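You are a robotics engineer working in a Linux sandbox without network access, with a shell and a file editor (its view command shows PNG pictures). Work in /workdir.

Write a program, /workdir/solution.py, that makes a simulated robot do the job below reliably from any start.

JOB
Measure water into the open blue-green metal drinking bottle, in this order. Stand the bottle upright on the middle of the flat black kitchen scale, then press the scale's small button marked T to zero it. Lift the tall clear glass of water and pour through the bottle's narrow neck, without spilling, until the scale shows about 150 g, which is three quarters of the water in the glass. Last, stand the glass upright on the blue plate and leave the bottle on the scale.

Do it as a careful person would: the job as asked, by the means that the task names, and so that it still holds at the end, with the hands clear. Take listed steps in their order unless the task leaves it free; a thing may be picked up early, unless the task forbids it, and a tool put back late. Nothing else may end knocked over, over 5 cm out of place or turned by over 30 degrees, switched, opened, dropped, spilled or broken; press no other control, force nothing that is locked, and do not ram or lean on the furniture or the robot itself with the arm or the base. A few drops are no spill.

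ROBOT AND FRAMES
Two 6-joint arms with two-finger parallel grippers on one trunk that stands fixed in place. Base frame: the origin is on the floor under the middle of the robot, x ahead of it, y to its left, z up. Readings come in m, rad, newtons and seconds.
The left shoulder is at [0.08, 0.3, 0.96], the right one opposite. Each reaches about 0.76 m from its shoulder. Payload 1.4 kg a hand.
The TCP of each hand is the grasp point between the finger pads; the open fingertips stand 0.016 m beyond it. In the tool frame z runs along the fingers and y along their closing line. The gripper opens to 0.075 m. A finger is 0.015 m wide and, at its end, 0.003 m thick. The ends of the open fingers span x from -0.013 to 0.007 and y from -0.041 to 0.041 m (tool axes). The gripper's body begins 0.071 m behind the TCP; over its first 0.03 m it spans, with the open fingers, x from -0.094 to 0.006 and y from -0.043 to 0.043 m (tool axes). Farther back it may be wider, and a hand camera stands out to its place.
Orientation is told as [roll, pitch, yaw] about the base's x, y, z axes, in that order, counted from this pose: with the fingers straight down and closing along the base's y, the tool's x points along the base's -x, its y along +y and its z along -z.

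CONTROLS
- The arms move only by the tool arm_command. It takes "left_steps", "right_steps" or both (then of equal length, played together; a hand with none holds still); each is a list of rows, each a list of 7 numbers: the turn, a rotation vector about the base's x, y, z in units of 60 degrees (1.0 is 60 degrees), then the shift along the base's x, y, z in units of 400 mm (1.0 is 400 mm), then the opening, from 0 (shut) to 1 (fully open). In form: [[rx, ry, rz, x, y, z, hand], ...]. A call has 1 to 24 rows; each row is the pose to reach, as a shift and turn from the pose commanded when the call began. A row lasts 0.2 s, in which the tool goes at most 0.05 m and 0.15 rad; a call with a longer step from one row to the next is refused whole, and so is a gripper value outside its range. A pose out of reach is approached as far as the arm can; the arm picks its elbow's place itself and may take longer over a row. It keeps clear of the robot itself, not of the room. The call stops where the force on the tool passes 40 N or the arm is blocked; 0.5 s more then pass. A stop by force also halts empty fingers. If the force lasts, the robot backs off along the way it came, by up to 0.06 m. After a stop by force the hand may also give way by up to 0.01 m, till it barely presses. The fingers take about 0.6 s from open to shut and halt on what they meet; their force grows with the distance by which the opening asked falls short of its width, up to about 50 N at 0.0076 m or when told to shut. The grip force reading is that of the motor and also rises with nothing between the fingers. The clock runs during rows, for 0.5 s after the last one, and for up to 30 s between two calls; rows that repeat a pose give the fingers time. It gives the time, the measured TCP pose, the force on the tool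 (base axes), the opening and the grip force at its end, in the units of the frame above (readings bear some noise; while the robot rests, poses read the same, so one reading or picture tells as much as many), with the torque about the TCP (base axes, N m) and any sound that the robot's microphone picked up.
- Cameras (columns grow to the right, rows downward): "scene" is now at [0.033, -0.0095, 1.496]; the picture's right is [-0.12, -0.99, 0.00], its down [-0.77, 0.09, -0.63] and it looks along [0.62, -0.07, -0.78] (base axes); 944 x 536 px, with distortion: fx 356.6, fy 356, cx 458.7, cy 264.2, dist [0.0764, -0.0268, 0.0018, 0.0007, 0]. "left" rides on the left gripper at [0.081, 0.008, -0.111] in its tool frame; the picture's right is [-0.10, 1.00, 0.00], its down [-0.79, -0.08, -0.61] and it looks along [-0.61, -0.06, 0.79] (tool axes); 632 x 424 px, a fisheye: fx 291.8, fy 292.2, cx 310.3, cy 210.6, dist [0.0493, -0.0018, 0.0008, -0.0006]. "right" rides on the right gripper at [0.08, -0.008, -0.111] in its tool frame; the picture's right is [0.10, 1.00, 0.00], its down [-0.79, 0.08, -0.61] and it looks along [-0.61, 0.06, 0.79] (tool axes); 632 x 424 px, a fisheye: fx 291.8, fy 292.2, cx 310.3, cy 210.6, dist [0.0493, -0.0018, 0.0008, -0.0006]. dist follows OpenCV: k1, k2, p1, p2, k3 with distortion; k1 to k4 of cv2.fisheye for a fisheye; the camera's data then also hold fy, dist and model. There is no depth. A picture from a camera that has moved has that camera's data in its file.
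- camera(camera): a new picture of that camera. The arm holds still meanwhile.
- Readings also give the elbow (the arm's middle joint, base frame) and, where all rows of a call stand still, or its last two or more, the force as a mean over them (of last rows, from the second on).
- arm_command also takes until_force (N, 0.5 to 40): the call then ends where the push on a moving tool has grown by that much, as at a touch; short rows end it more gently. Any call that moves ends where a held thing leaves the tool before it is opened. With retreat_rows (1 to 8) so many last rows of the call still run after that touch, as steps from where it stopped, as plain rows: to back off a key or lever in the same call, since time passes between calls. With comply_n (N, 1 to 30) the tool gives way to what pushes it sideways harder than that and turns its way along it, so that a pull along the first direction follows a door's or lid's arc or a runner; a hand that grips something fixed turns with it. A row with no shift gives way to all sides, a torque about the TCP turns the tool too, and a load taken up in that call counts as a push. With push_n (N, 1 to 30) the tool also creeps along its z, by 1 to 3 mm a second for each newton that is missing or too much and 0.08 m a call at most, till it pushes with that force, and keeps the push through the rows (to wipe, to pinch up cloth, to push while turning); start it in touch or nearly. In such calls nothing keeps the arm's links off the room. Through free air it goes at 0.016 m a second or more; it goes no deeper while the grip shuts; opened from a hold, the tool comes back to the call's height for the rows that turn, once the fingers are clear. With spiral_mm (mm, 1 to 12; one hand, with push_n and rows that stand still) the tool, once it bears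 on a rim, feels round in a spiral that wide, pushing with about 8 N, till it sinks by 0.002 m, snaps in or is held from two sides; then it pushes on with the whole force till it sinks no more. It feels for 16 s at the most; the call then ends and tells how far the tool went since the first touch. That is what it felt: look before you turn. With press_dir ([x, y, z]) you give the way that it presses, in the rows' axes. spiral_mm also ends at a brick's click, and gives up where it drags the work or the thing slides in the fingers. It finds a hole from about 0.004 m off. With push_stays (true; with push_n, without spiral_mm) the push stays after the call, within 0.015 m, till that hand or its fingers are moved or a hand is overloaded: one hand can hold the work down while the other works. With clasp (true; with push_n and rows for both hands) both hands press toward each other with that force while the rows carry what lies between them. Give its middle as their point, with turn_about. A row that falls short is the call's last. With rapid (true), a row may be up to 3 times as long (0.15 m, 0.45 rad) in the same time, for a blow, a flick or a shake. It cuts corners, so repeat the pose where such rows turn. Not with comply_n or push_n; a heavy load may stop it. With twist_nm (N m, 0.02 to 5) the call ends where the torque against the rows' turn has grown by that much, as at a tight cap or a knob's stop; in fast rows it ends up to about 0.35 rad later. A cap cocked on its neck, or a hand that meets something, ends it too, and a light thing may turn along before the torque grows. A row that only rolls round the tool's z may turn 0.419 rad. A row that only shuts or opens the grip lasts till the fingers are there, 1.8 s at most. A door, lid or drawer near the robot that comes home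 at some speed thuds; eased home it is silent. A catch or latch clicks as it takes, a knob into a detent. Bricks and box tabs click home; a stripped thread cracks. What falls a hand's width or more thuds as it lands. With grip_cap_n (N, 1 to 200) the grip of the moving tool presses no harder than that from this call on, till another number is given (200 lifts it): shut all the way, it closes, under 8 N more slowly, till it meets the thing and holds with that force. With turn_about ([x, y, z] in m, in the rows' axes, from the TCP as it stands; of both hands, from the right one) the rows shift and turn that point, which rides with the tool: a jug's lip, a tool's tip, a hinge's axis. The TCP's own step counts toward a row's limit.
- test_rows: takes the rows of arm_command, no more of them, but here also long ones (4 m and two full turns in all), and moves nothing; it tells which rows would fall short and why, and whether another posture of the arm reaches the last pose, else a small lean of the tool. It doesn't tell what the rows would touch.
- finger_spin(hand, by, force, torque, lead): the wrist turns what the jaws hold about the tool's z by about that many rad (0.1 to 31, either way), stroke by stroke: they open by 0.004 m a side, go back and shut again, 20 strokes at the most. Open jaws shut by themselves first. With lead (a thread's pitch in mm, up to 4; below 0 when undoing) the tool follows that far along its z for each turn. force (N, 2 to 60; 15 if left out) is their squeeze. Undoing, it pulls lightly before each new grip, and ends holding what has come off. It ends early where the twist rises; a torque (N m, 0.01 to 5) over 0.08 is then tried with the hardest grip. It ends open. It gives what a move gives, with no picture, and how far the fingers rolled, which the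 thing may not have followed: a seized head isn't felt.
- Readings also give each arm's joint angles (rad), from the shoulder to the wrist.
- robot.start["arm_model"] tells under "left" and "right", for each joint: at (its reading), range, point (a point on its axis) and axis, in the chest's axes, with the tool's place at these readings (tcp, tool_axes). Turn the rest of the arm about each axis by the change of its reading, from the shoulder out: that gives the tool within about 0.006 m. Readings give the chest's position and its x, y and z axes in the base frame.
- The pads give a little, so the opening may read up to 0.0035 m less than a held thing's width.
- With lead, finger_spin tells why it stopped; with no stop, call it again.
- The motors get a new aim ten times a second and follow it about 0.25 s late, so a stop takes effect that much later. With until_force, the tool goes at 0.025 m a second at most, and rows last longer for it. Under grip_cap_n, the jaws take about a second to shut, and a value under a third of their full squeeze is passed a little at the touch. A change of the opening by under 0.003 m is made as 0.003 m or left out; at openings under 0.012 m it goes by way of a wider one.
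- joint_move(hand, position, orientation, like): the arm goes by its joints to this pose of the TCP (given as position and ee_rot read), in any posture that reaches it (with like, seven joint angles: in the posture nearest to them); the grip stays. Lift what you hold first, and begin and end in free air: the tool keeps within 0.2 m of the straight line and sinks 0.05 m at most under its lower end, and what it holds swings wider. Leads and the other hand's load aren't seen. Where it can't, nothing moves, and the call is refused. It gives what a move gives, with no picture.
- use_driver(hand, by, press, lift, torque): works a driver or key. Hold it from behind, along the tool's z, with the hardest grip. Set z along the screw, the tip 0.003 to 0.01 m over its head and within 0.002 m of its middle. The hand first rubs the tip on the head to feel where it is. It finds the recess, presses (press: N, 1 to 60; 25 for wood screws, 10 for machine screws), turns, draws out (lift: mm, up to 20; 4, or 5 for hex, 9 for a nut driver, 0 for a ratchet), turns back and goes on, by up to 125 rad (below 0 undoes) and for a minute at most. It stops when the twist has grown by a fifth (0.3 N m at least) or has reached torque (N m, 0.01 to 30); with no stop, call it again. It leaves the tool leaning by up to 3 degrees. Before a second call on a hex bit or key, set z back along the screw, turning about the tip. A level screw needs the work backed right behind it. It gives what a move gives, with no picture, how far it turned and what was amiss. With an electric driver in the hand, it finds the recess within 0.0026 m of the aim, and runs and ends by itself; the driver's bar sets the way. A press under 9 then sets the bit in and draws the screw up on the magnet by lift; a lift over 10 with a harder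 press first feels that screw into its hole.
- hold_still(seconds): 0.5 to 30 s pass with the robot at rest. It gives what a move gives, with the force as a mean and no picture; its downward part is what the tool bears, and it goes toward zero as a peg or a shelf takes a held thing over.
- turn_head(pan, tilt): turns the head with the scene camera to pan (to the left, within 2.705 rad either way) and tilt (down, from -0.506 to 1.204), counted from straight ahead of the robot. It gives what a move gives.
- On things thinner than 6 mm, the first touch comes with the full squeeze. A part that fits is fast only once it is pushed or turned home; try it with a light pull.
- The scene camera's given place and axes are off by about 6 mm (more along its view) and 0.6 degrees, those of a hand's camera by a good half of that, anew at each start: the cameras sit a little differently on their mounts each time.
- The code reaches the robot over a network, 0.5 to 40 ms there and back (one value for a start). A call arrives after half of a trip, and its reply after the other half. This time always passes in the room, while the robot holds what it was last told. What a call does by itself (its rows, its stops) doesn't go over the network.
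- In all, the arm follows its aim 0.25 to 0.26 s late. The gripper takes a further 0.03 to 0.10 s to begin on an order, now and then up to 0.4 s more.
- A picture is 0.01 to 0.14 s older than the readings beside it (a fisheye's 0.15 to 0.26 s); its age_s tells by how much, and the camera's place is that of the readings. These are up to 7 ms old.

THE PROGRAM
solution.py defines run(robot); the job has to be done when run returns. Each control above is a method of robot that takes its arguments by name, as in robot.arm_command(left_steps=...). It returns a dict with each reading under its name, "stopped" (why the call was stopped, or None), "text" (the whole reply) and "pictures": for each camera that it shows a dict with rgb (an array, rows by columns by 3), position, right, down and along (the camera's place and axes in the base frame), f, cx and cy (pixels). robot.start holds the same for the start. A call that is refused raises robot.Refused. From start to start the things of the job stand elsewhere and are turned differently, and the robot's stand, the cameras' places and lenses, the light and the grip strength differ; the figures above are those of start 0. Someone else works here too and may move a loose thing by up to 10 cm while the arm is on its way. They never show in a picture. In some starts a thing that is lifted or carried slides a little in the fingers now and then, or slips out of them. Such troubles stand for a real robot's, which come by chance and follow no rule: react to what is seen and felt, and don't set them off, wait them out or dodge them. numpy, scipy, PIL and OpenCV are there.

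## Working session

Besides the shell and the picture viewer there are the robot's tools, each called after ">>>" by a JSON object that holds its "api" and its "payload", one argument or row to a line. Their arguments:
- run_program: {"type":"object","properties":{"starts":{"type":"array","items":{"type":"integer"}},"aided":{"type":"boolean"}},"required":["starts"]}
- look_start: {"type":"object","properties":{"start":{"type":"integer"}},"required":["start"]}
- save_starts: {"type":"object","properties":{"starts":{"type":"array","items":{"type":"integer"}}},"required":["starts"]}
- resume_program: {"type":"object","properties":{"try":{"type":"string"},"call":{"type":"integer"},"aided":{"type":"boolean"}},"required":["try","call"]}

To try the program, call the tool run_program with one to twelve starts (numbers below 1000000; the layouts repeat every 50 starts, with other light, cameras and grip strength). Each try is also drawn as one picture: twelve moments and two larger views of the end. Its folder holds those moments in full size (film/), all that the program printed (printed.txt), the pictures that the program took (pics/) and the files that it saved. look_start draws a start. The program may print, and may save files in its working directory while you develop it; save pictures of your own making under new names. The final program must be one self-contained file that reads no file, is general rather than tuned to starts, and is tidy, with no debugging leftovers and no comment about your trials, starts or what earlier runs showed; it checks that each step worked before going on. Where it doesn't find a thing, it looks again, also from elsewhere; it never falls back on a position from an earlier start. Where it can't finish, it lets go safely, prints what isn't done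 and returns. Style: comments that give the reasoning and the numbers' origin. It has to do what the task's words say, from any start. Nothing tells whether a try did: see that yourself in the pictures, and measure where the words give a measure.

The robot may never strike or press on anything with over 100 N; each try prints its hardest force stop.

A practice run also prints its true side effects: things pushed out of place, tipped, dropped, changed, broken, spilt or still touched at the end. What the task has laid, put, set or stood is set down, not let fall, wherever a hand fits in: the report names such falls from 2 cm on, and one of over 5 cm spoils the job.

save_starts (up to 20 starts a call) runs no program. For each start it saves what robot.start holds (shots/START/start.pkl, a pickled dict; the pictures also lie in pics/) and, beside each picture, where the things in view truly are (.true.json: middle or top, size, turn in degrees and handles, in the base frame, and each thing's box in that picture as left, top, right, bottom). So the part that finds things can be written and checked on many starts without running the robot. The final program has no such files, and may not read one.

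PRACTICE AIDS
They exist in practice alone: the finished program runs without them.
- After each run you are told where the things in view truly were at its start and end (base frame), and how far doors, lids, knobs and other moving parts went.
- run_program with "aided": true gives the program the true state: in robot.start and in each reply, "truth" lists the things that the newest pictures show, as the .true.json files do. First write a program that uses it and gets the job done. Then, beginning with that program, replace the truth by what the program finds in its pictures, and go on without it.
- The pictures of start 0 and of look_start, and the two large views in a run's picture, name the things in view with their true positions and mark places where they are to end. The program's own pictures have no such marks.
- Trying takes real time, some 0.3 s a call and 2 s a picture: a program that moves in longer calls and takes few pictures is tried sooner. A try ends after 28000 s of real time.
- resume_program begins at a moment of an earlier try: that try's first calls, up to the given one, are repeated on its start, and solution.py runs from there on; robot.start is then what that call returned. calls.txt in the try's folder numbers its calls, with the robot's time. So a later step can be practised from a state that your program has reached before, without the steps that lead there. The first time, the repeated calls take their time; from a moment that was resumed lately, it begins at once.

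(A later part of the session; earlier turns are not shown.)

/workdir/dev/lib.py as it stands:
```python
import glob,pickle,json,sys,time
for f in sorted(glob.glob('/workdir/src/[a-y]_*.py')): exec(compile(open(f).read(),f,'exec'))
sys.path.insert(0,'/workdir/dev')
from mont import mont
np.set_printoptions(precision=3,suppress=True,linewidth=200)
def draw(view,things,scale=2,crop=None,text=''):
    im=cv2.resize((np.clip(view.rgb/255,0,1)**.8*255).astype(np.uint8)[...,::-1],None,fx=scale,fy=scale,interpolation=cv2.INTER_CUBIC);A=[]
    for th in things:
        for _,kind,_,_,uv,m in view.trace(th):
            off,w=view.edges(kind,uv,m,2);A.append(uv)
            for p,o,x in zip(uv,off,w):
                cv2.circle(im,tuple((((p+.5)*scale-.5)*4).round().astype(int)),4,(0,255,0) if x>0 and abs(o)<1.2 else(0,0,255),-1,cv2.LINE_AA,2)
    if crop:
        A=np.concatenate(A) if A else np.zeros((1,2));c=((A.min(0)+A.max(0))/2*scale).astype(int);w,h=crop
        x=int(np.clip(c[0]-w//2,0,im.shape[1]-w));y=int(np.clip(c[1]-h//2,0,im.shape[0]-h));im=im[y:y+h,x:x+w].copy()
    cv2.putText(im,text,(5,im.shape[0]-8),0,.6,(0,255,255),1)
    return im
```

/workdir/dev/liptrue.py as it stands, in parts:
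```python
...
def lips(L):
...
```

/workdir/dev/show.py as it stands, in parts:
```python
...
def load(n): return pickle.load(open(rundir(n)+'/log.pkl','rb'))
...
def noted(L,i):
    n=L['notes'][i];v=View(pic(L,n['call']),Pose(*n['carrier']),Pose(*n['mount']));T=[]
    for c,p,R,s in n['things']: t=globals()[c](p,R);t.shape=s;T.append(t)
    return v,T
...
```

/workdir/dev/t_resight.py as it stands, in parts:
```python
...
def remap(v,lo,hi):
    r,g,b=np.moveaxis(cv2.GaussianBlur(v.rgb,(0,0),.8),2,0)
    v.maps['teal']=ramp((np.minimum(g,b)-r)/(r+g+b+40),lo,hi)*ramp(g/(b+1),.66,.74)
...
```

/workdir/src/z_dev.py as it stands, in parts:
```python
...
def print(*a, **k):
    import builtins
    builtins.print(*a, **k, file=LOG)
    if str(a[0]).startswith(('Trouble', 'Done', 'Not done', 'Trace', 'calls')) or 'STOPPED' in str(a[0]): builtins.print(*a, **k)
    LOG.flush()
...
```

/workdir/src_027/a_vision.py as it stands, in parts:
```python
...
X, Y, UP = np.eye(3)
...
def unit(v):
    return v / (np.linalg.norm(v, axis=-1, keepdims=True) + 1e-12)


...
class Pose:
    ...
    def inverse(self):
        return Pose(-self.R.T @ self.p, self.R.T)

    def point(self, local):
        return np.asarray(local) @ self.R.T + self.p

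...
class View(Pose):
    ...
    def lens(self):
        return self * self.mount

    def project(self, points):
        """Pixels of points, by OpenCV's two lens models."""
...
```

View /workdir/pics/m.png

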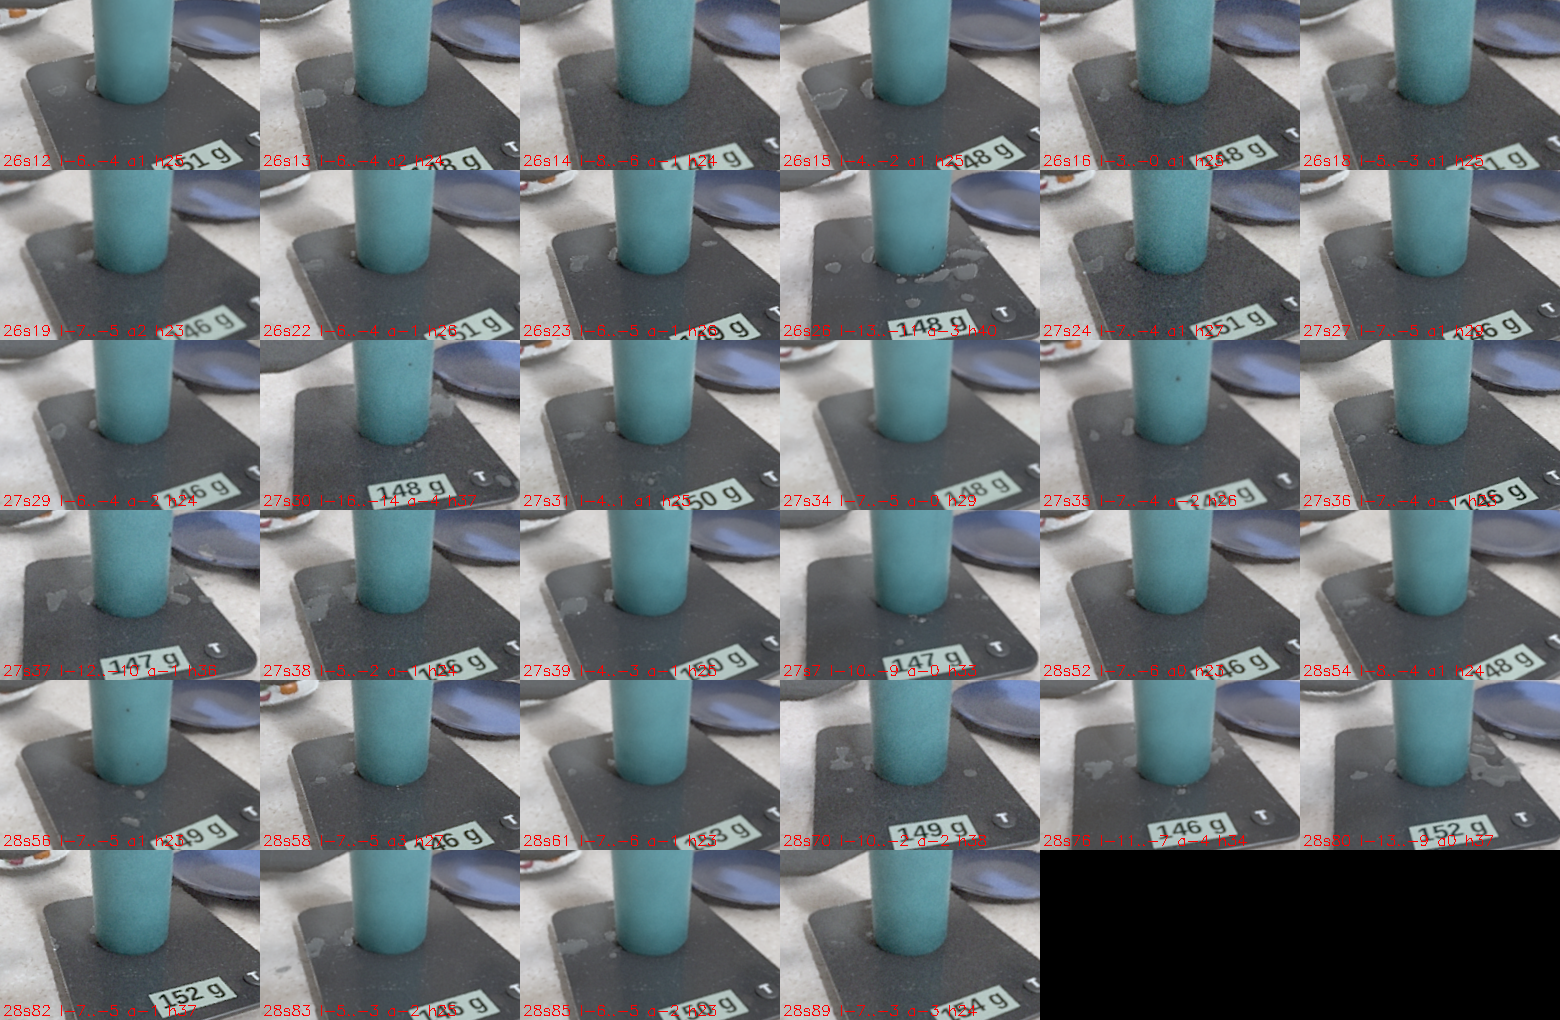

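```bash
cd /workdir && cat > dev/wet2.py <<'E'
import sys;sys.path.insert(0,'/workdir/dev')
from liptrue import *
def top(L,i,i0):
    v,T=noted(L,i);v0,_=noted(L,i0);S=T[0];b=[m for m in L['notes'][:i0] if m['tag']=='sight' and m['things'][0][0]=='Bottle'][-1]['things'][0]
    c=b[1];d=unit((c-v0.lens.p)*[1,1,0]);r=np.cross(d,UP)
    gx,gy=np.meshgrid(np.arange(-100,100.),np.arange(60,-70.,-1))
    P=c+(gx[...,None]*r+gy[...,None]*d)/1000
    loc=S.inverse().point(P.reshape(-1,3)).reshape(P.shape)
    return np.log(cv2.remap(v.rgb,v0.project(P).astype(np.float32),None,cv2.INTER_CUBIC).mean(2)+10),gx,gy,loc
def series(run):
    L=load(run);W=[i for i,n in enumerate(L['notes']) if n['tag']=='weigh'];O=lips(L)
    W=[i for i in W if L['notes'][i]['hold'] is not None];i0=W[0]
    ref=np.mean([top(L,i,i0)[0] for i in W[:2]],0);_,gx,gy,loc=top(L,i0,i0)
    ok=(ref<np.median(ref[(abs(gx)<50)&(gy<-40)])+.45)&~((abs(gx)<38+.1*gy)&(gy>-36));ok=cv2.erode(ok.astype(np.uint8),np.ones((5,5)))>0
    out=[]
    for i in W:
        d=cv2.GaussianBlur(top(L,i,i0)[0]-ref,(0,0),1.5);d-=np.median(d[ok]);wet=(d>.1)&ok
        o=[x for x in O if x[0]<L['notes'][i]['call']][-1]
        out.append((o[1],o[4],L['notes'][i].get('extra'),(wet&(gx<-20)).sum(),(wet&(gx>20)).sum()))
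    return out
if __name__=='__main__':
  for run in sys.argv[1:]:
    try: S=series(run)
    except Exception as e: print(run,e);continue
    keep=[s for k,s in enumerate(S) if (k+1==len(S) or S[k+1][0]!=s[0]) and (s[0]>62 or k+1==len(S))]
    print(run.ljust(6),' '.join(f"{t:.0f}({p[1]:.0f}):{l/10:.0f}/{r/10:.0f}" for t,p,_,l,r in keep))
E
python3 dev/wet2.py $(ls runs | grep -E '^02[6-8]' | sed 's/^0//; s/_start/s/')
```

```text
26s12  63(-5):0/0 65(-5):0/1 67(-5):0/14 69(-5):0/14 71(-5):0/14 73(-6):1/14 75(-4):2/15 77(-6):3/16 79(-5):30/17 80(-5):34/17 81(-5):33/19 0(125):18/276
26s13  63(-6):0/12 65(-6):0/43 67(-6):0/67 69(-4):0/77 71(-5):0/79 73(-5):0/75 75(-4):0/75 77(-5):63/73 79(-5):71/72 80(-5):71/75 1(-29):62/206
26s14  63(-7):0/0 65(-7):0/22 67(-7):0/38 69(-7):0/66 71(-7):0/66 73(-7):0/67 75(-7):8/70 77(-6):26/70 79(-8):18/84 80(-7):26/83 0(165):13/133
26s15  63(-4):0/0 65(-5):0/24 67(-4):0/63 70(-4):0/136 71(-3):0/172 73(-4):0/242 75(-4):6/307 77(-3):24/327 79(-3):63/344 80(-2):66/352 0(-82):27/452
26s16  63(-3):0/0 65(-3):1/2 67(-3):1/5 69(-2):2/13 71(-2):2/14 73(-0):5/22 75(-1):2/50 77(-2):19/49 79(-2):38/62 0(150):17/318
26s18  63(-5):0/0 65(-4):1/1 67(-4):0/2 69(-4):0/5 71(-4):0/4 73(-4):0/8 75(-5):57/18 77(-3):89/38 79(-5):92/45 80(-4):103/41 81(-4):91/51 1(87):66/289
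26s19  63(-5):0/0 65(-7):0/4 67(-6):0/20 69(-5):1/24 71(-7):3/25 73(-6):8/23 75(-6):19/25 77(-5):21/28 79(-5):42/31 80(-6):51/32 0(-114):29/228
26s22  63(-5):0/0 65(-4):0/7 67(-6):0/28 69(-5):0/60 71(-4):0/190 73(-5):0/230 75(-5):0/301 77(-5):13/317 79(-4):22/344 80(-5):26/339 0(-49):0/447
26s23  63(-6):0/2 65(-5):0/0 67(-6):0/21 69(-6):0/22 71(-5):0/22 73(-5):0/25 75(-5):16/30 77(-6):21/31 79(-5):56/42 80(-5):57/61 0(-83):41/294
26s26  63(-12):0/0 65(-13):0/0 67(-13):19/3 69(-13):0/29 71(-12):0/45 73(-12):0/46 75(-11):0/48 77(-11):0/122 79(-12):0/173 81(-12):14/183 83(-12):32/198 0(115):29/465
26s30 list index out of range
26s37 list index out of range
27s24  63(-5):0/1 65(-5):1/13 67(-5):7/17 69(-5):11/19 71(-4):14/23 73(-4):23/30 75(-5):22/25 77(-7):40/50 79(-6):40/66 80(-6):74/78 81(-6):83/61 3(-107):38/289
27s27  63(-6):0/0 65(-7):0/0 66(-6):0/0 69(-6):0/2 71(-7):0/8 73(-6):1/14 75(-6):11/32 78(-6):35/39 79(-6):45/65 80(-5):52/76 0(-38):16/314
27s29  63(-5):0/0 65(-6):0/0 67(-5):0/0 69(-6):0/7 71(-6):0/5 73(-4):0/15 75(-5):0/25 77(-5):33/56 79(-5):40/75 80(-5):39/88 0(-112):32/311
27s30  63(-13):0/0 65(-13):1/5 67(-14):0/61 69(-15):0/62 71(-16):0/66 73(-16):0/65 75(-15):0/63 77(-15):0/96 79(-15):0/110 81(-14):1/128 82(-15):3/125 1(17):0/459
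27s31  63(-7):0/0 65(-2):0/0 67(-4):0/0 69(-2):0/0 71(-3):0/0 73(-3):0/0 75(-2):5/4 77(-1):32/5 79(-2):32/6 79(-2):34/8 80(-3):35/7 81(1):38/8 0(-85):26/29
27s34  63(-6):0/0 65(-6):0/0 67(-7):0/0 69(-5):0/0 71(-6):0/0 73(-5):0/5 75(-6):1/13 77(-5):2/40 79(-5):2/50 80(-5):2/58 0(-79):1/355
27s35  63(-8):0/0 65(-8):0/7 67(-7):0/39 69(-5):0/72 71(-5):0/70 73(-5):1/74 75(-4):2/77 77(-7):23/76 79(-7):29/78 80(-7):32/78 1(128):30/138
27s36  63(-5):0/0 65(-5):0/0 67(-7):0/0 69(-5):0/0 71(-5):0/0 73(-6):0/0 75(-5):1/1 77(-5):2/7 79(-4):17/12 79(-5):24/11 0(-106):16/86
27s37  63(-8):0/0 65(-9):0/0 67(-10):0/67 69(-10):0/100 71(-12):0/100 73(-12):0/103 75(-12):0/113 77(-12):0/113 79(-12):0/114 81(-11):36/119 83(-11):68/114 0(156):59/423
27s38  63(-4):0/0 65(-5):1/1 67(-5):0/7 69(-5):0/5 71(-3):0/22 73(-3):14/44 75(-2):97/50 77(-3):112/56 79(-3):120/92 80(-3):119/93 1(-50):80/297
27s39  63(-6):0/0 65(-4):0/17 67(-4):0/19 69(-3):22/19 71(-3):22/22 73(-4):22/22 75(-4):23/23 77(-3):37/27 79(-3):74/29 80(-3):79/32 0(165):69/216
27s7   63(-10):0/0 65(-11):0/0 67(-10):0/1 69(-10):0/1 71(-10):0/0 73(-10):0/1 75(-10):0/0 77(-9):0/8 79(-10):0/5 81(-10):0/30 82(-9):1/54 1(-7):0/417
28s52  63(-6):0/0 65(-6):0/0 67(-7):0/1 69(-7):0/2 71(-7):0/2 73(-7):0/5 75(-7):0/7 77(-6):16/8 79(-7):20/17 80(-7):18/23 80(-6):19/39 0(-74):10/310
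28s54  63(-8):0/0 65(-8):0/22 67(-8):0/116 69(-7):0/153 71(-8):9/166 73(-7):22/197 75(-4):41/292 77(-5):51/299 79(-6):51/332 80(-4):53/339 0(141):28/487
28s56  63(-8):0/0 65(-7):0/30 67(-7):0/68 69(-7):0/70 71(-7):0/72 73(-6):0/74 75(-7):0/74 77(-7):0/74 79(-5):4/76 81(-6):5/76 81(-6):5/77 0(-48):2/198
28s58  63(-7):0/0 65(-7):0/0 67(-6):0/4 69(-7):0/6 71(-7):0/3 73(-6):0/5 75(-5):0/4 77(-6):14/8 79(-5):32/16 80(-6):36/14 0(177):31/65
28s61  63(-8):0/0 65(-7):0/0 67(-7):0/24 69(-7):0/27 71(-7):0/28 73(-6):0/28 75(-7):0/30 77(-7):0/31 79(-7):4/32 80(-7):8/31 81(-6):11/32 0(-91):7/205
28s70  63(-7):0/0 65(-7):0/9 67(-7):1/3 69(-7):0/25 71(-7):0/26 73(-10):1/23 75(-9):2/25 77(-7):19/55 79(-6):61/48 81(-4):74/54 82(-2):75/54 3(-112):50/416
28s76  63(-11):0/0 65(-11):0/9 67(-11):0/27 69(-8):0/30 71(-9):0/32 73(-7):0/36 75(-7):0/37 77(-8):70/45 79(-9):76/59 81(-8):94/67 82(-8):94/72 1(22):72/405
28s80  63(-11):0/0 65(-11):0/0 67(-10):0/66 69(-11):0/144 71(-11):0/155 73(-13):0/158 74(-12):0/165 77(-13):0/179 79(-10):0/187 81(-10):13/207 83(-9):27/203 1(76):24/466
28s82  63(-5):0/0 65(-7):0/1 67(-5):0/14 69(-7):0/107 71(-7):0/162 73(-5):0/343 75(-6):0/308 78(-7):0/368 79(-6):0/410 80(-7):1/398 1(137):1/394
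28s83  63(-4):0/0 65(-5):0/0 67(-3):0/0 69(-3):0/1 71(-3):16/12 74(-4):10/37 75(-4):19/38 77(-4):48/38 79(-5):56/38 80(-5):58/40 0(-77):49/56
28s85  63(-5):0/0 65(-6):0/33 67(-6):0/54 69(-6):0/55 71(-5):0/56 73(-5):0/56 75(-5):41/56 77(-6):61/57 79(-5):67/59 80(-6):73/59 0(161):64/145
28s89  63(-6):0/0 65(-6):0/9 67(-7):0/30 69(-6):0/32 70(-6):0/32 73(-6):0/34 75(-6):1/35 77(-3):7/36 79(-4):19/35 80(-3):18/37 1(-60):13/161
```

```bash
cd /workdir && python3 dev/liptrue.py 25s7 25s20 25s21 25s25 26s26 27s30 27s37 27s7 28s70 28s76 28s80 28s82 28s52 28s54 28s56 28s58 28s61 28s83 28s85 28s89 27s24 27s27 27s29 27s31 27s34 27s35 27s36 27s38 27s39 | head -29; grep -h '^pour' runs/02[78]_*/notes.txt | sort | uniq -c
```

```text
25s7   45:[-2 -4 -1]  57:[-1 -4 -2]  67:[-1 -2 -2]  73:[-2 0 -1]   77:[-1 1 -2]   81:[-2 0 -2]   true@75 [-1.8 -7.8 28.2]
25s20  45:[0 2 3]     57:[-1 1 2]    67:[-1 2 3]    73:[-1 2 2]    77:[3 6 -1]    81:[-1 1 3]    true@75 [ 0.3 -6.1 34.8]
25s21  45:[-2 3 2]    57:[1 2 1]     67:[1 2 0]     73:[0 4 2]     77:[0 4 3]     81:[1 3 2]     true@75 [ 0.1 -4.7 33.8]
25s25  45:[-2 2 4]    57:[-2 -1 -3]  67:[0 -1 3]    73:[0 -1 3]    77:[1 -1 2]    81:[0 -1 4]    true@75 [ 0.6 -8.  30.3]
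26s26  45:[-6 1 1]    57:[-2 5 -1]   67:[-2 0 0]    73:[-2 0 0]    77:[-3 -1 1]   81:[-4 -2 2]   true@75 [ -2.9 -11.8  35.4]
27s30  45:[-4 0 0]    57:[-4 1 1]    67:[-3 -3 0]   73:[-4 -5 0]   77:[-4 -5 0]   81:[-3 -5 2]   true@75 [ -4.4 -14.9  30.6]
27s37  45:[-2 1 3]    57:[2 5 0]     67:[0 0 1]     73:[-1 -2 1]   77:[-1 -3 1]   81:[-1 -2 1]   true@75 [ -1.4 -11.2  30.2]
27s7   45:[-2 -2 1]   57:[0 0 0]     67:[0 0 1]     73:[-1 -1 0]   77:[-1 -2 1]   81:[-1 -1 2]   true@75 [-0.4 -9.8 26.9]
28s70  45:[-2 2 1]    57:[-2 1 1]    67:[-1 2 1]    73:[-2 0 2]    77:[-3 2 3]    81:[-1 5 2]    true@75 [-1.8 -6.5 33.4]
28s76  45:[-4 0 1]    57:[-3 -1 -2]  67:[-3 0 1]    73:[-4 1 0]    77:[-4 0 1]    81:[-4 -1 2]   true@75 [-4.2 -8.1 29. ]
28s80  45:[0 -3 -2]   57:[-1 0 0]    67:[0 -2 1]    73:[1 -4 2]    77:[0 -4 2]    81:[0 -2 1]    true@75 [  0.6 -10.8  30.3]
28s82  45:[-1 1 5]    57:[-1 2 0]    67:[1 3 0]     73:[0 1 2]     77:[0 1 0]     81:[-1 0 2]    true@75 [-0.7 -5.9 26.1]
28s52  45:[-3 1 2]    57:[-1 0 1]    67:[0 0 2]     73:[0 0 2]     77:[0 0 1]     81:[1 0 2]     true@75 [-0.1 -6.3 20. ]
28s54  45:[0 -1 1]    57:[0 0 1]     67:[1 -1 2]    73:[1 2 2]     77:[0 2 3]     81:[1 2 4]     true@75 [ 0.4 -5.4 22.8]
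28s56  45:[0 2 0]     57:[1 0 1]     67:[2 -1 2]    73:[1 0 3]     77:[1 0 2]     81:[2 0 3]     true@75 [ 1.1 -6.2 20.3]
28s58  45:[-1 0 2]    57:[0 1 3]     67:[3 1 1]     73:[4 1 1]     77:[4 2 2]     81:[4 1 2]     true@75 [ 3.1 -5.7 24.5]
28s61  45:[-3 0 1]    57:[-2 1 1]    67:[-2 0 1]    73:[-1 0 3]    77:[-1 -1 2]   81:[-1 0 3]    true@75 [-1.  -6.4 20.1]
28s83  45:[-6 3 5]    57:[-5 3 4]    67:[-4 3 5]    73:[-2 3 4]    77:[-3 2 3]    81:[-3 2 4]    true@75 [-2.8 -3.5 22.7]
28s85  45:[-6 2 5]    57:[-4 2 3]    67:[-3 1 3]    73:[-2 1 2]    77:[-1 1 2]    81:[-2 1 2]    true@75 [-1.9 -5.  21.2]
28s89  45:[-7 2 3]    57:[-4 2 3]    67:[-3 0 4]    73:[-3 1 4]    77:[-3 3 5]    81:[-2 3 3]    true@75 [-2.8 -4.8 22. ]
27s24  45:[0 1 0]     57:[-1 0 2]    67:[1 3 3]     73:[1 2 3]     77:[1 0 3]     81:[1 0 4]     true@75 [ 0.9 -5.5 22.7]
27s27  45:[-1 1 4]    57:[1 3 1]     67:[0 0 3]     73:[1 1 2]     77:[2 1 2]     81:[3 2 2]     true@75 [ 1.3 -6.  24.5]
27s29  45:[-4 2 3]    57:[-3 1 1]    67:[-2 0 2]    73:[-2 1 4]    77:[-2 1 3]    81:[-2 0 3]    true@75 [-2.4 -5.1 21.5]
27s31  45:[0 1 1]     57:[0 0 1]     67:[1 4 2]     73:[1 4 3]     77:[1 4 3]     81:[2 6 2]     true@75 [ 1.4 -2.1 21.3]
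27s34  45:[-3 1 4]    57:[-2 1 3]    67:[0 1 2]     73:[-1 1 4]    77:[-1 2 3]    81:[-1 1 4]    true@75 [-0.3 -5.5 23.4]
27s35  45:[-3 1 3]    57:[-4 0 3]    67:[-2 2 2]    73:[-1 2 3]    77:[-2 -1 1]   81:[-2 0 2]    true@75 [-1.6 -5.9 22.2]
27s36  45:[-2 3 1]    57:[-2 2 2]    67:[-2 0 3]    73:[-2 1 2]    77:[-1 2 3]    81:[-1 2 2]    true@75 [-1.4 -5.3 20.5]
27s38  45:[-3 2 3]    57:[0 2 2]     67:[0 1 2]     73:[0 4 3]     77:[-1 3 2]    81:[-1 3 3]    true@75 [-0.7 -3.2 22.4]
27s39  45:[-7 0 3]    57:[-2 0 3]    67:[-1 3 4]    73:[-1 2 3]    77:[0 3 3]     81:[-1 4 4]    true@75 [-0.7 -3.3 21.2]
      1 pour [  0. -10.] 1.31
      1 pour [  5. -10.] 1.61
      1 pour [  5. -15.] 1.8
      1 pour [  5. -15.] 1.89
      1 pour [  5. -15.] 2.45
      1 pour [ 0. -5.] 1.29
      1 pour [ 0. 10.] 0.55
     18 pour [ 0. 25.] 0.0
```

```bash
cd /workdir && cat src/b_things.py
```

```text
# ---------------------------------------------------------------- the things' outlines
# An outline is a list of (colour, [points, tangents, outward directions, shown]) in the thing's own
# frame, for an eye in that frame. The sizes were measured on the things themselves.

CORNERS = np.array([(1, 1, 0), (-1, 1, 0), (-1, -1, 0), (1, -1, 0)])


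def joined(pieces):
    return [np.concatenate(column) for column in zip(*pieces)]


def stroke(a, b, outward, count, shown=True):
    share = (np.arange(count)[:, None] + 0.5) / count
    return a + (b - a) * share, np.tile(unit(b - a), (count, 1)), np.tile(outward, (count, 1)), np.full(count, shown)


def polygon(corners, step):
    """The border of a level polygon whose corners run anticlockwise."""
    corners = np.array(corners)
    return joined(stroke(a, b, np.cross(unit(b - a), UP), max(1, round(size(b - a) / step)))
                  for a, b in zip(corners, np.roll(corners, -1, 0)))


def circle(radius, height, count):
    out = heading((np.arange(count) + 0.5) * 2 * np.pi / count)
    return radius * out + height * UP, np.cross(UP, out), out, np.ones(count, bool)


def lathe(profile, eye, counts):
    """The silhouette of a turned shape; profile runs (radius, height) from the foot's middle to the top's."""
    profile = np.array(profile)
    run = np.diff(profile, axis=0)
    normal = unit(run[:, ::-1] * [1, -1])
    pieces = []
    for k, count in enumerate(counts, 1):  # where the line of sight grazes each cone
        (radius, height), (nr, nh) = profile[k], normal[k]
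        cosine = (nr * radius - nh * (eye[2] - height)) / (nr * np.hypot(*eye[:2]) + 1e-12)
        for side in (-1, 1):
            plane = np.array([heading(bearing(eye) + side * np.arccos(np.clip(cosine, -1, 1))), UP])
            pieces.append(stroke(profile[k] @ plane, profile[k + 1] @ plane, normal[k] @ plane, count, abs(cosine) < 1))
    for k in range(1, len(run)):  # where a convex rim has one face toward the eye and one away
        points, tangents, out, _ = circle(*profile[k], 48)
        faces = [nr * out + nh * UP for nr, nh in normal[k - 1:k + 1]]
        seen = [((eye - points) * face).sum(1) > 0 for face in faces]
        convex = run[k - 1, 0] * run[k, 1] > run[k - 1, 1] * run[k, 0]
        pieces.append((points, tangents, faces[0] + faces[1], (seen[0] != seen[1]) & convex))
    return joined(pieces)


class Thing(Pose):
    """Something on the worktop; its origin is the middle of its foot."""
    yaws = ()  # turns worth trying in a search; none for round things
    slack = [0.01, 0.01, 0, 0, 0, 0]  # how far a fit may move it while it stands

    def scan(self, view, middle, half):
        """Spots round the middle, and at each the best yaw and how well the outline meets borders."""
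        spots, eye = middle + grid(*half, 0.01), view.lens.p
        parts = [(colour, points[shown][::2], unit(outward[shown][::2]))
                 for colour, (points, _, outward, shown) in self.outline(eye - middle)]
        best, best_yaw = np.zeros(len(spots)), np.zeros(len(spots))
        # A round thing's silhouette turns with the line of sight.
        for yaw in self.yaws or [bearing(spots - eye) - bearing(middle - eye)]:
            ahead = np.broadcast_to(heading(yaw), spots.shape)[:, None]
            left = np.cross(UP, ahead)
            score = 0
            for colour, points, outward in parts:
                pair = [view.project(spots[:, None] + q[:, :1] * ahead + q[:, 1:2] * left + q[:, 2:] * UP)
                        for q in (points - 0.008 * outward, points + 0.008 * outward)]
                score = score + view.contrast(colour, *pair).mean(1)
            best, best_yaw = np.maximum(score, best), np.where(score > best, yaw, best_yaw)
        return spots, best_yaw, best

    def search(self, view, middle, half):
        """The share of outline found at the best place within half (along x and y) of the middle, and a twin there."""
        spots, yaws, score = self.scan(view, middle, half)
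        trials = []
        for _ in range(5):
            k = np.argmax(score)
            score[np.linalg.norm(spots - spots[k], axis=1) < 0.025] = -1
            trial = type(self)(spots[k], turn(yaws[k] * UP))
            trial.shape = self.shape.copy()
            trials.append((fit([(view, trial)], {trial: trial.slack}, (7, 5, 4, 3, 2, 2))[0], trial))
        share, best = max(trials, key=lambda trial: trial[0])
        self.dbg = sorted(round(float(t[0]), 2) for t in trials if size(t[1].p - best.p) > .02 or t[1] is best)[::-1][:2]  #DBG
        return share, best

    def locate(self, view, middle, half):
        """Go to the place that a search finds. Tells whether there is one."""
        share, twin = self.search(view, middle, half)
        if share >= self.least:
            self.become(twin)
            self.shape = twin.shape
        return share >= self.least


class Bottle(Thing):
    name, radius, height, least = 'bottle', 0.0337, 0.195, 0.45
    grip_height = 0.11  # above the centre of mass, with 4 cm of straight body left to slide along
    weight = 1.2  # in N; empty, it shows 124 g on the scale

    def outline(self, eye):
        profile = [(0, 0), (0.030, 0), (0.032, 0.0025), (0.0337, 0.008), (0.0336, 0.149), (0.031, 0.1633),
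                   (0.0269, 0.1715), (0.0228, 0.1776), (0.0223, self.height), (0, self.height)]
        return [('teal', lathe(profile, eye, (1, 1, 24, 2, 2, 1, 3)))]

    def slip(self, view):
        """How it has slid between the fingers, told by its shoulder and neck, which are dark from below."""
        offsets, score = np.arange(-0.04, 0.0041, 0.001), []
        for offset in offsets:
            twin = Bottle(self.point(offset * UP), self.R)
            score.append(sum(view.contrast('dark', uv - 2 * normals, uv + 2 * normals)
                             @ (twin.inverse().point(points)[:, 2] > 0.155)
                             for _, _, _, points, uv, normals in view.trace(twin)))
        score = np.array(score)
        self.dbg = round(float(score.max()), 1), round(float(score[np.abs(offsets) < 0.0025].max()), 1), float(round(offsets[np.argmax(score)] * 1000, 1))  #DBG
        return Pose(offsets[np.argmax(score)] * UP * (score.max() > score[np.abs(offsets) < 0.0025].max() + 8))


class Glass(Thing):
    """Clear glass hardly shows. The water in it looks dark, and from above the rim is a thin line."""
    name, radius, height, least = 'glass', 0.031, 0.15, 0.55
    grip_height = 0.106  # just high enough for the camera under the hand to clear the worktop
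    floor, bore = 0.014, 0.029
    slack = Thing.slack + [0.01]

    def __init__(self, *pose):
        super().__init__(*pose)
        self.shape = np.array([0.09])  # the water's level; this one is 200 ml

    @property
    def weight(self):
        return 2.3 + 9810 * np.pi * self.bore ** 2 * (self.shape[0] - self.floor)  # the walls hold 94 ml of glass

    def outline(self, eye):
        level = self.shape[0]
        if eye[2] < 0.3:
            return [('dark', lathe([(0, self.floor), (0.0285, self.floor), (0.0292, level), (0, level)], eye, (20,)))]
        # From above, the water's sides merge with its shadow; the far edge of its surface stays clear.
        points, tangents, out, _ = circle(0.0292, level, 40)
        return [('dark', (points, tangents, out, out @ unit(eye * [1, 1, 0]) < 0.1)),
                ('line', circle(self.radius, self.height, 48))]

    def scan(self, view, middle, half):
        """Seen in the plane of its rim, the glass is a thin dark circle, with dark water under it."""
        step = 0.002
        spots = middle + grid(*half, step)
        plane = sample(view.rgb.mean(2), view.project(spots + self.height * UP))
        plane = np.log(plane + 20).reshape(-1, round(2 * half[0] / step) + 1)
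        score = 0
        for x, y, _ in circle(1 / step, 0, 32)[0]:
            inner, on, outer = (cv2.warpAffine(plane, np.array([[1, 0, -r * x], [0, 1, -r * y]]), plane.shape[::-1],
                                               borderMode=cv2.BORDER_REPLICATE)
                                for r in self.radius + np.array([-0.004, 0, 0.004]))
            score = score + ramp(np.minimum(inner, outer) - on, 0, 0.08)
        water = sum(sample(view.maps['dark'], view.project(spots + self.shape[0] * share * UP)) for share in (0.4, 0.9))
        return spots, np.zeros(len(spots)), score.ravel() * np.minimum(water, 1)

    def slip(self, view):
        """How it has moved between the fingers, as a pose in its own frame."""
        pivot = self.pivot(view)
        twin = Glass()
        twin.become(self * pivot)
        return pivot * Pose(twin.slide(view) * UP)

    def pivot(self, view):
        """Its weight slowly turns it about the pads. The width of its walls in the picture tells how far off each part is."""
        eye, heights = self.inverse().point(view.lens.p), np.arange(0.03, 0.145, 0.004) - self.grip_height
        deep, lean, aside = (each[..., None] for each in np.mgrid[-0.012:0.0121:0.001, -15:16, -0.001:0.0011:0.0005])
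        axis = np.stack(np.broadcast_arrays(deep + lean * DEG * heights, aside, heights + self.grip_height), -1)
        shade, score = np.log(view.rgb + 20), 0
        for side in (-1, 1):
            out = heading(bearing(eye) + side * np.arccos(self.radius / np.hypot(*eye[:2])))
            uv = view.project(self.point(axis + (0.0316 + 0.017 * heights)[:, None] * out))  # the wall tapers
            across = unit(np.diff(view.project(self.point(self.grip_height * UP + [[0.03], [0.032]] * out)), axis=0))
            for offset, weight in ((0, 0.5), (3.5, -0.35)):  # of its many lines, the outermost has calm beyond it
                step = np.abs(sample(shade, uv + (offset + 1) * across) - sample(shade, uv + (offset - 1) * across))
                score = score + weight * (step.mean(-1) / (step.mean(-1) + 0.1)).mean(-1, keepdims=True)
        belief = np.exp(score / 0.02) / (1 + (deep / 0.002) ** 2 + (lean / 2) ** 2) ** 2  # small changes are likelier
        deep, lean = np.average(deep, weights=belief), np.average(lean, weights=belief)
        return Pose(self.grip_height * UP + deep * X, turn(lean * DEG * Y)) * Pose(-self.grip_height * UP)

    def slide(self, view):
        """How far along its axis the rim, a faint bright or dark line, shows from where it should."""
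        offsets = np.arange(-0.04, 0.0121, 0.0005)
        points, tangents, _, _ = circle(0.0308, self.height, 96)
        points = self.point(points + offsets[:, None, None] * UP)
        uv = view.project(points)
        along = unit(view.project(points + 1e-4 * tangents @ self.R.T) - uv)
        across, grey = along[..., ::-1] * [1, -1], np.log(view.rgb.mean(2) + 20)
        a, b, c = (sum(sample(grey, uv + i * across + k * along) for k in (-1.5, 0, 1.5)) / 3 for i in (-2, 0, 2))
        ridge = ramp(np.maximum(np.minimum(b - a, b - c), np.minimum(a - b, c - b)), 0, 0.04)
        score = np.average(ridge, 1, across[..., 1] ** 2)  # the rim's sides say nothing about a slide
        Glass.dbg = round(float(score.max()), 2), round(float(score[np.abs(offsets) < 0.0015].max()), 2), float(round(offsets[np.argmax(score)] * 1000, 1))  #DBG
        # Clutter behind the glass scores too, so a new place has to beat the old one clearly.
        return offsets[np.argmax(score)] if score.max() > max(0.4, score[np.abs(offsets) < 0.0015].max() + 0.15) else 0


class Plate(Thing):
    name, radius, height, least = 'blue plate', 0.0997, 0.02, 0.45
    seat = np.array([0, 0, 0.006])

    def outline(self, eye):
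        return [('blue', circle(self.radius, self.height, 48))]


class Scale(Thing):
    """Its x runs from the display to the far end."""
    name, radius, height, least = 'scale', 0.11, 0.018, 0.5
    yaws = tuple(np.arange(-40, 41, 8) * DEG)
    slack = [0.01, 0.01, 0, 0, 0, 0.1]
    seat = np.array([0.018, 0, 0.018])  # the middle of the pan
    button = np.array([-0.086, -0.055, 0.021])
    display = np.array([-0.086, 0, 0.0185])

    def outline(self, eye):
        corners = [sign * [0.089, 0.0647, 0] + 0.02 * heading((k + share) * np.pi / 2) + self.height * UP
                   for k, sign in enumerate(CORNERS) for share in np.linspace(0, 1, 5)]
        points, tangents, out, _ = polygon(corners, 0.008)
        near = ((eye - points) * out).sum(1) > 0
        points[near, 2] = 0.012  # on the near side the deck's lower edge shows, but from low down it merges with the plinth
        shown = ~near | (eye[2] > 0.1)
        return [('black', (points, tangents, out, shown)),
                ('light', polygon(self.display + CORNERS * [0.0125, 0.0304, 0], 0.004))]


class Fingers(Pose):
    """The fingers' dark outline in the tool frame."""
    # Up the inner edge, over the tip and down the outer edge; y counts from the pad.
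    edge = np.array([(-0.0405, 0, -0.035), (-0.0109, 0, 0.0094), (-0.0001, 0, 0.017), (0.0035, 0.0014, 0.017),
                     (0.0066, 0.0021, 0.0111), (0.0073, 0.0059, -0.014), (0.0079, 0.016, -0.0393)])
    root = np.array([(0.008, 0.03, -0.06), (-0.06, 0, -0.07)])

    def __init__(self, opening):
        super().__init__()
        self.opening = opening

    def hulls(self):
        return [(np.r_[self.edge, self.root] + self.opening / 2 * Y) * [1, side, 1] for side in (-1, 1)]

    def outline(self, eye):
        pieces = []
        for side, q in zip((-1, 1), self.hulls()):
            outward = [-side * Y] * 2 + [X + UP] + [side * Y] * 3
            pieces += map(stroke, q[:-1], q[1:], outward, (10, 4, 1, 3, 5, 10))
        return [('dark', joined(pieces))]
```

```bash
cd /workdir && grep -n "tilt" runs/028_start58/notes.txt | awk '{print $2, $(NF-14), $0}' | cut -c1-90; python3 dev/show.py 4 0.63 28s80:52r 28s80:56r 28s80:62r 28s80:68r 28s80:72r 28s80:81r 28s80:53 28s80:39
```

```text
tilt miss[-0.4 55: tilt 60.0/60.1 miss[-0.4 -0.3 -2.3] 43 c155 grip [] gl[5.6 -1.7 -1.6]t6
tilt 0.3 57: tilt 63.0/62.8 miss[ 0.3 -0.3  0.4] 45 c158 grip [] gl[5. -1.8 -1.1]t62.8/64 
tilt 0.1 59: tilt 65.0/64.7 miss[ 0.1 -0.   2.3] 47 c161 grip [] gl[4.9 -2.4 -1.7]t64.8/66
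tilt miss[0.5 61: tilt 67.0/67.3 miss[0.5 0.  0.4] 49 c164 grip [] gl[4.9 -2.4 -0.3]t67.3/
tilt miss[-0.1 63: tilt 69.0/69.1 miss[-0.1  0.3  1.1] 51 c167 grip [] gl[5.4 -2.5 -1.9]t6
tilt 0.3 65: tilt 71.0/71.2 miss[ 0.3 -0.2 -1.2] 53 c170 grip [] gl[4.3 -2.4 -1.9]t71.4/73
tilt 0.2 67: tilt 73.0/72.9 miss[-0.1  0.2 -1.1] 55 c173 grip [] gl[3.7 -3.2 -0. ]t72.9/74
tilt 0.2 69: tilt 75.0/75.0 miss[ 0.2  0.2 -0.6] 57 c176 grip [] gl[4.6 -3.6 -1.4]t75.1/76
tilt miss[-0.5 71: tilt 77.0/77.1 miss[-0.5  0.4  0.9] 59 c179 grip [] gl[4. -3.4 -1.7]t77
tilt 0.4 77: tilt 79.0/78.7 miss[ 0.4 -0.5  1.1] 65 c186 grip [] gl[3.7 -4. -0.7]t78.8/80 
tilt 0. 81: tilt 80.3/80.3 miss[0.3 0.  2. ] 69 c191 grip [] gl[3.5 -3.3 -1.1]t80.3/82 (0.
```

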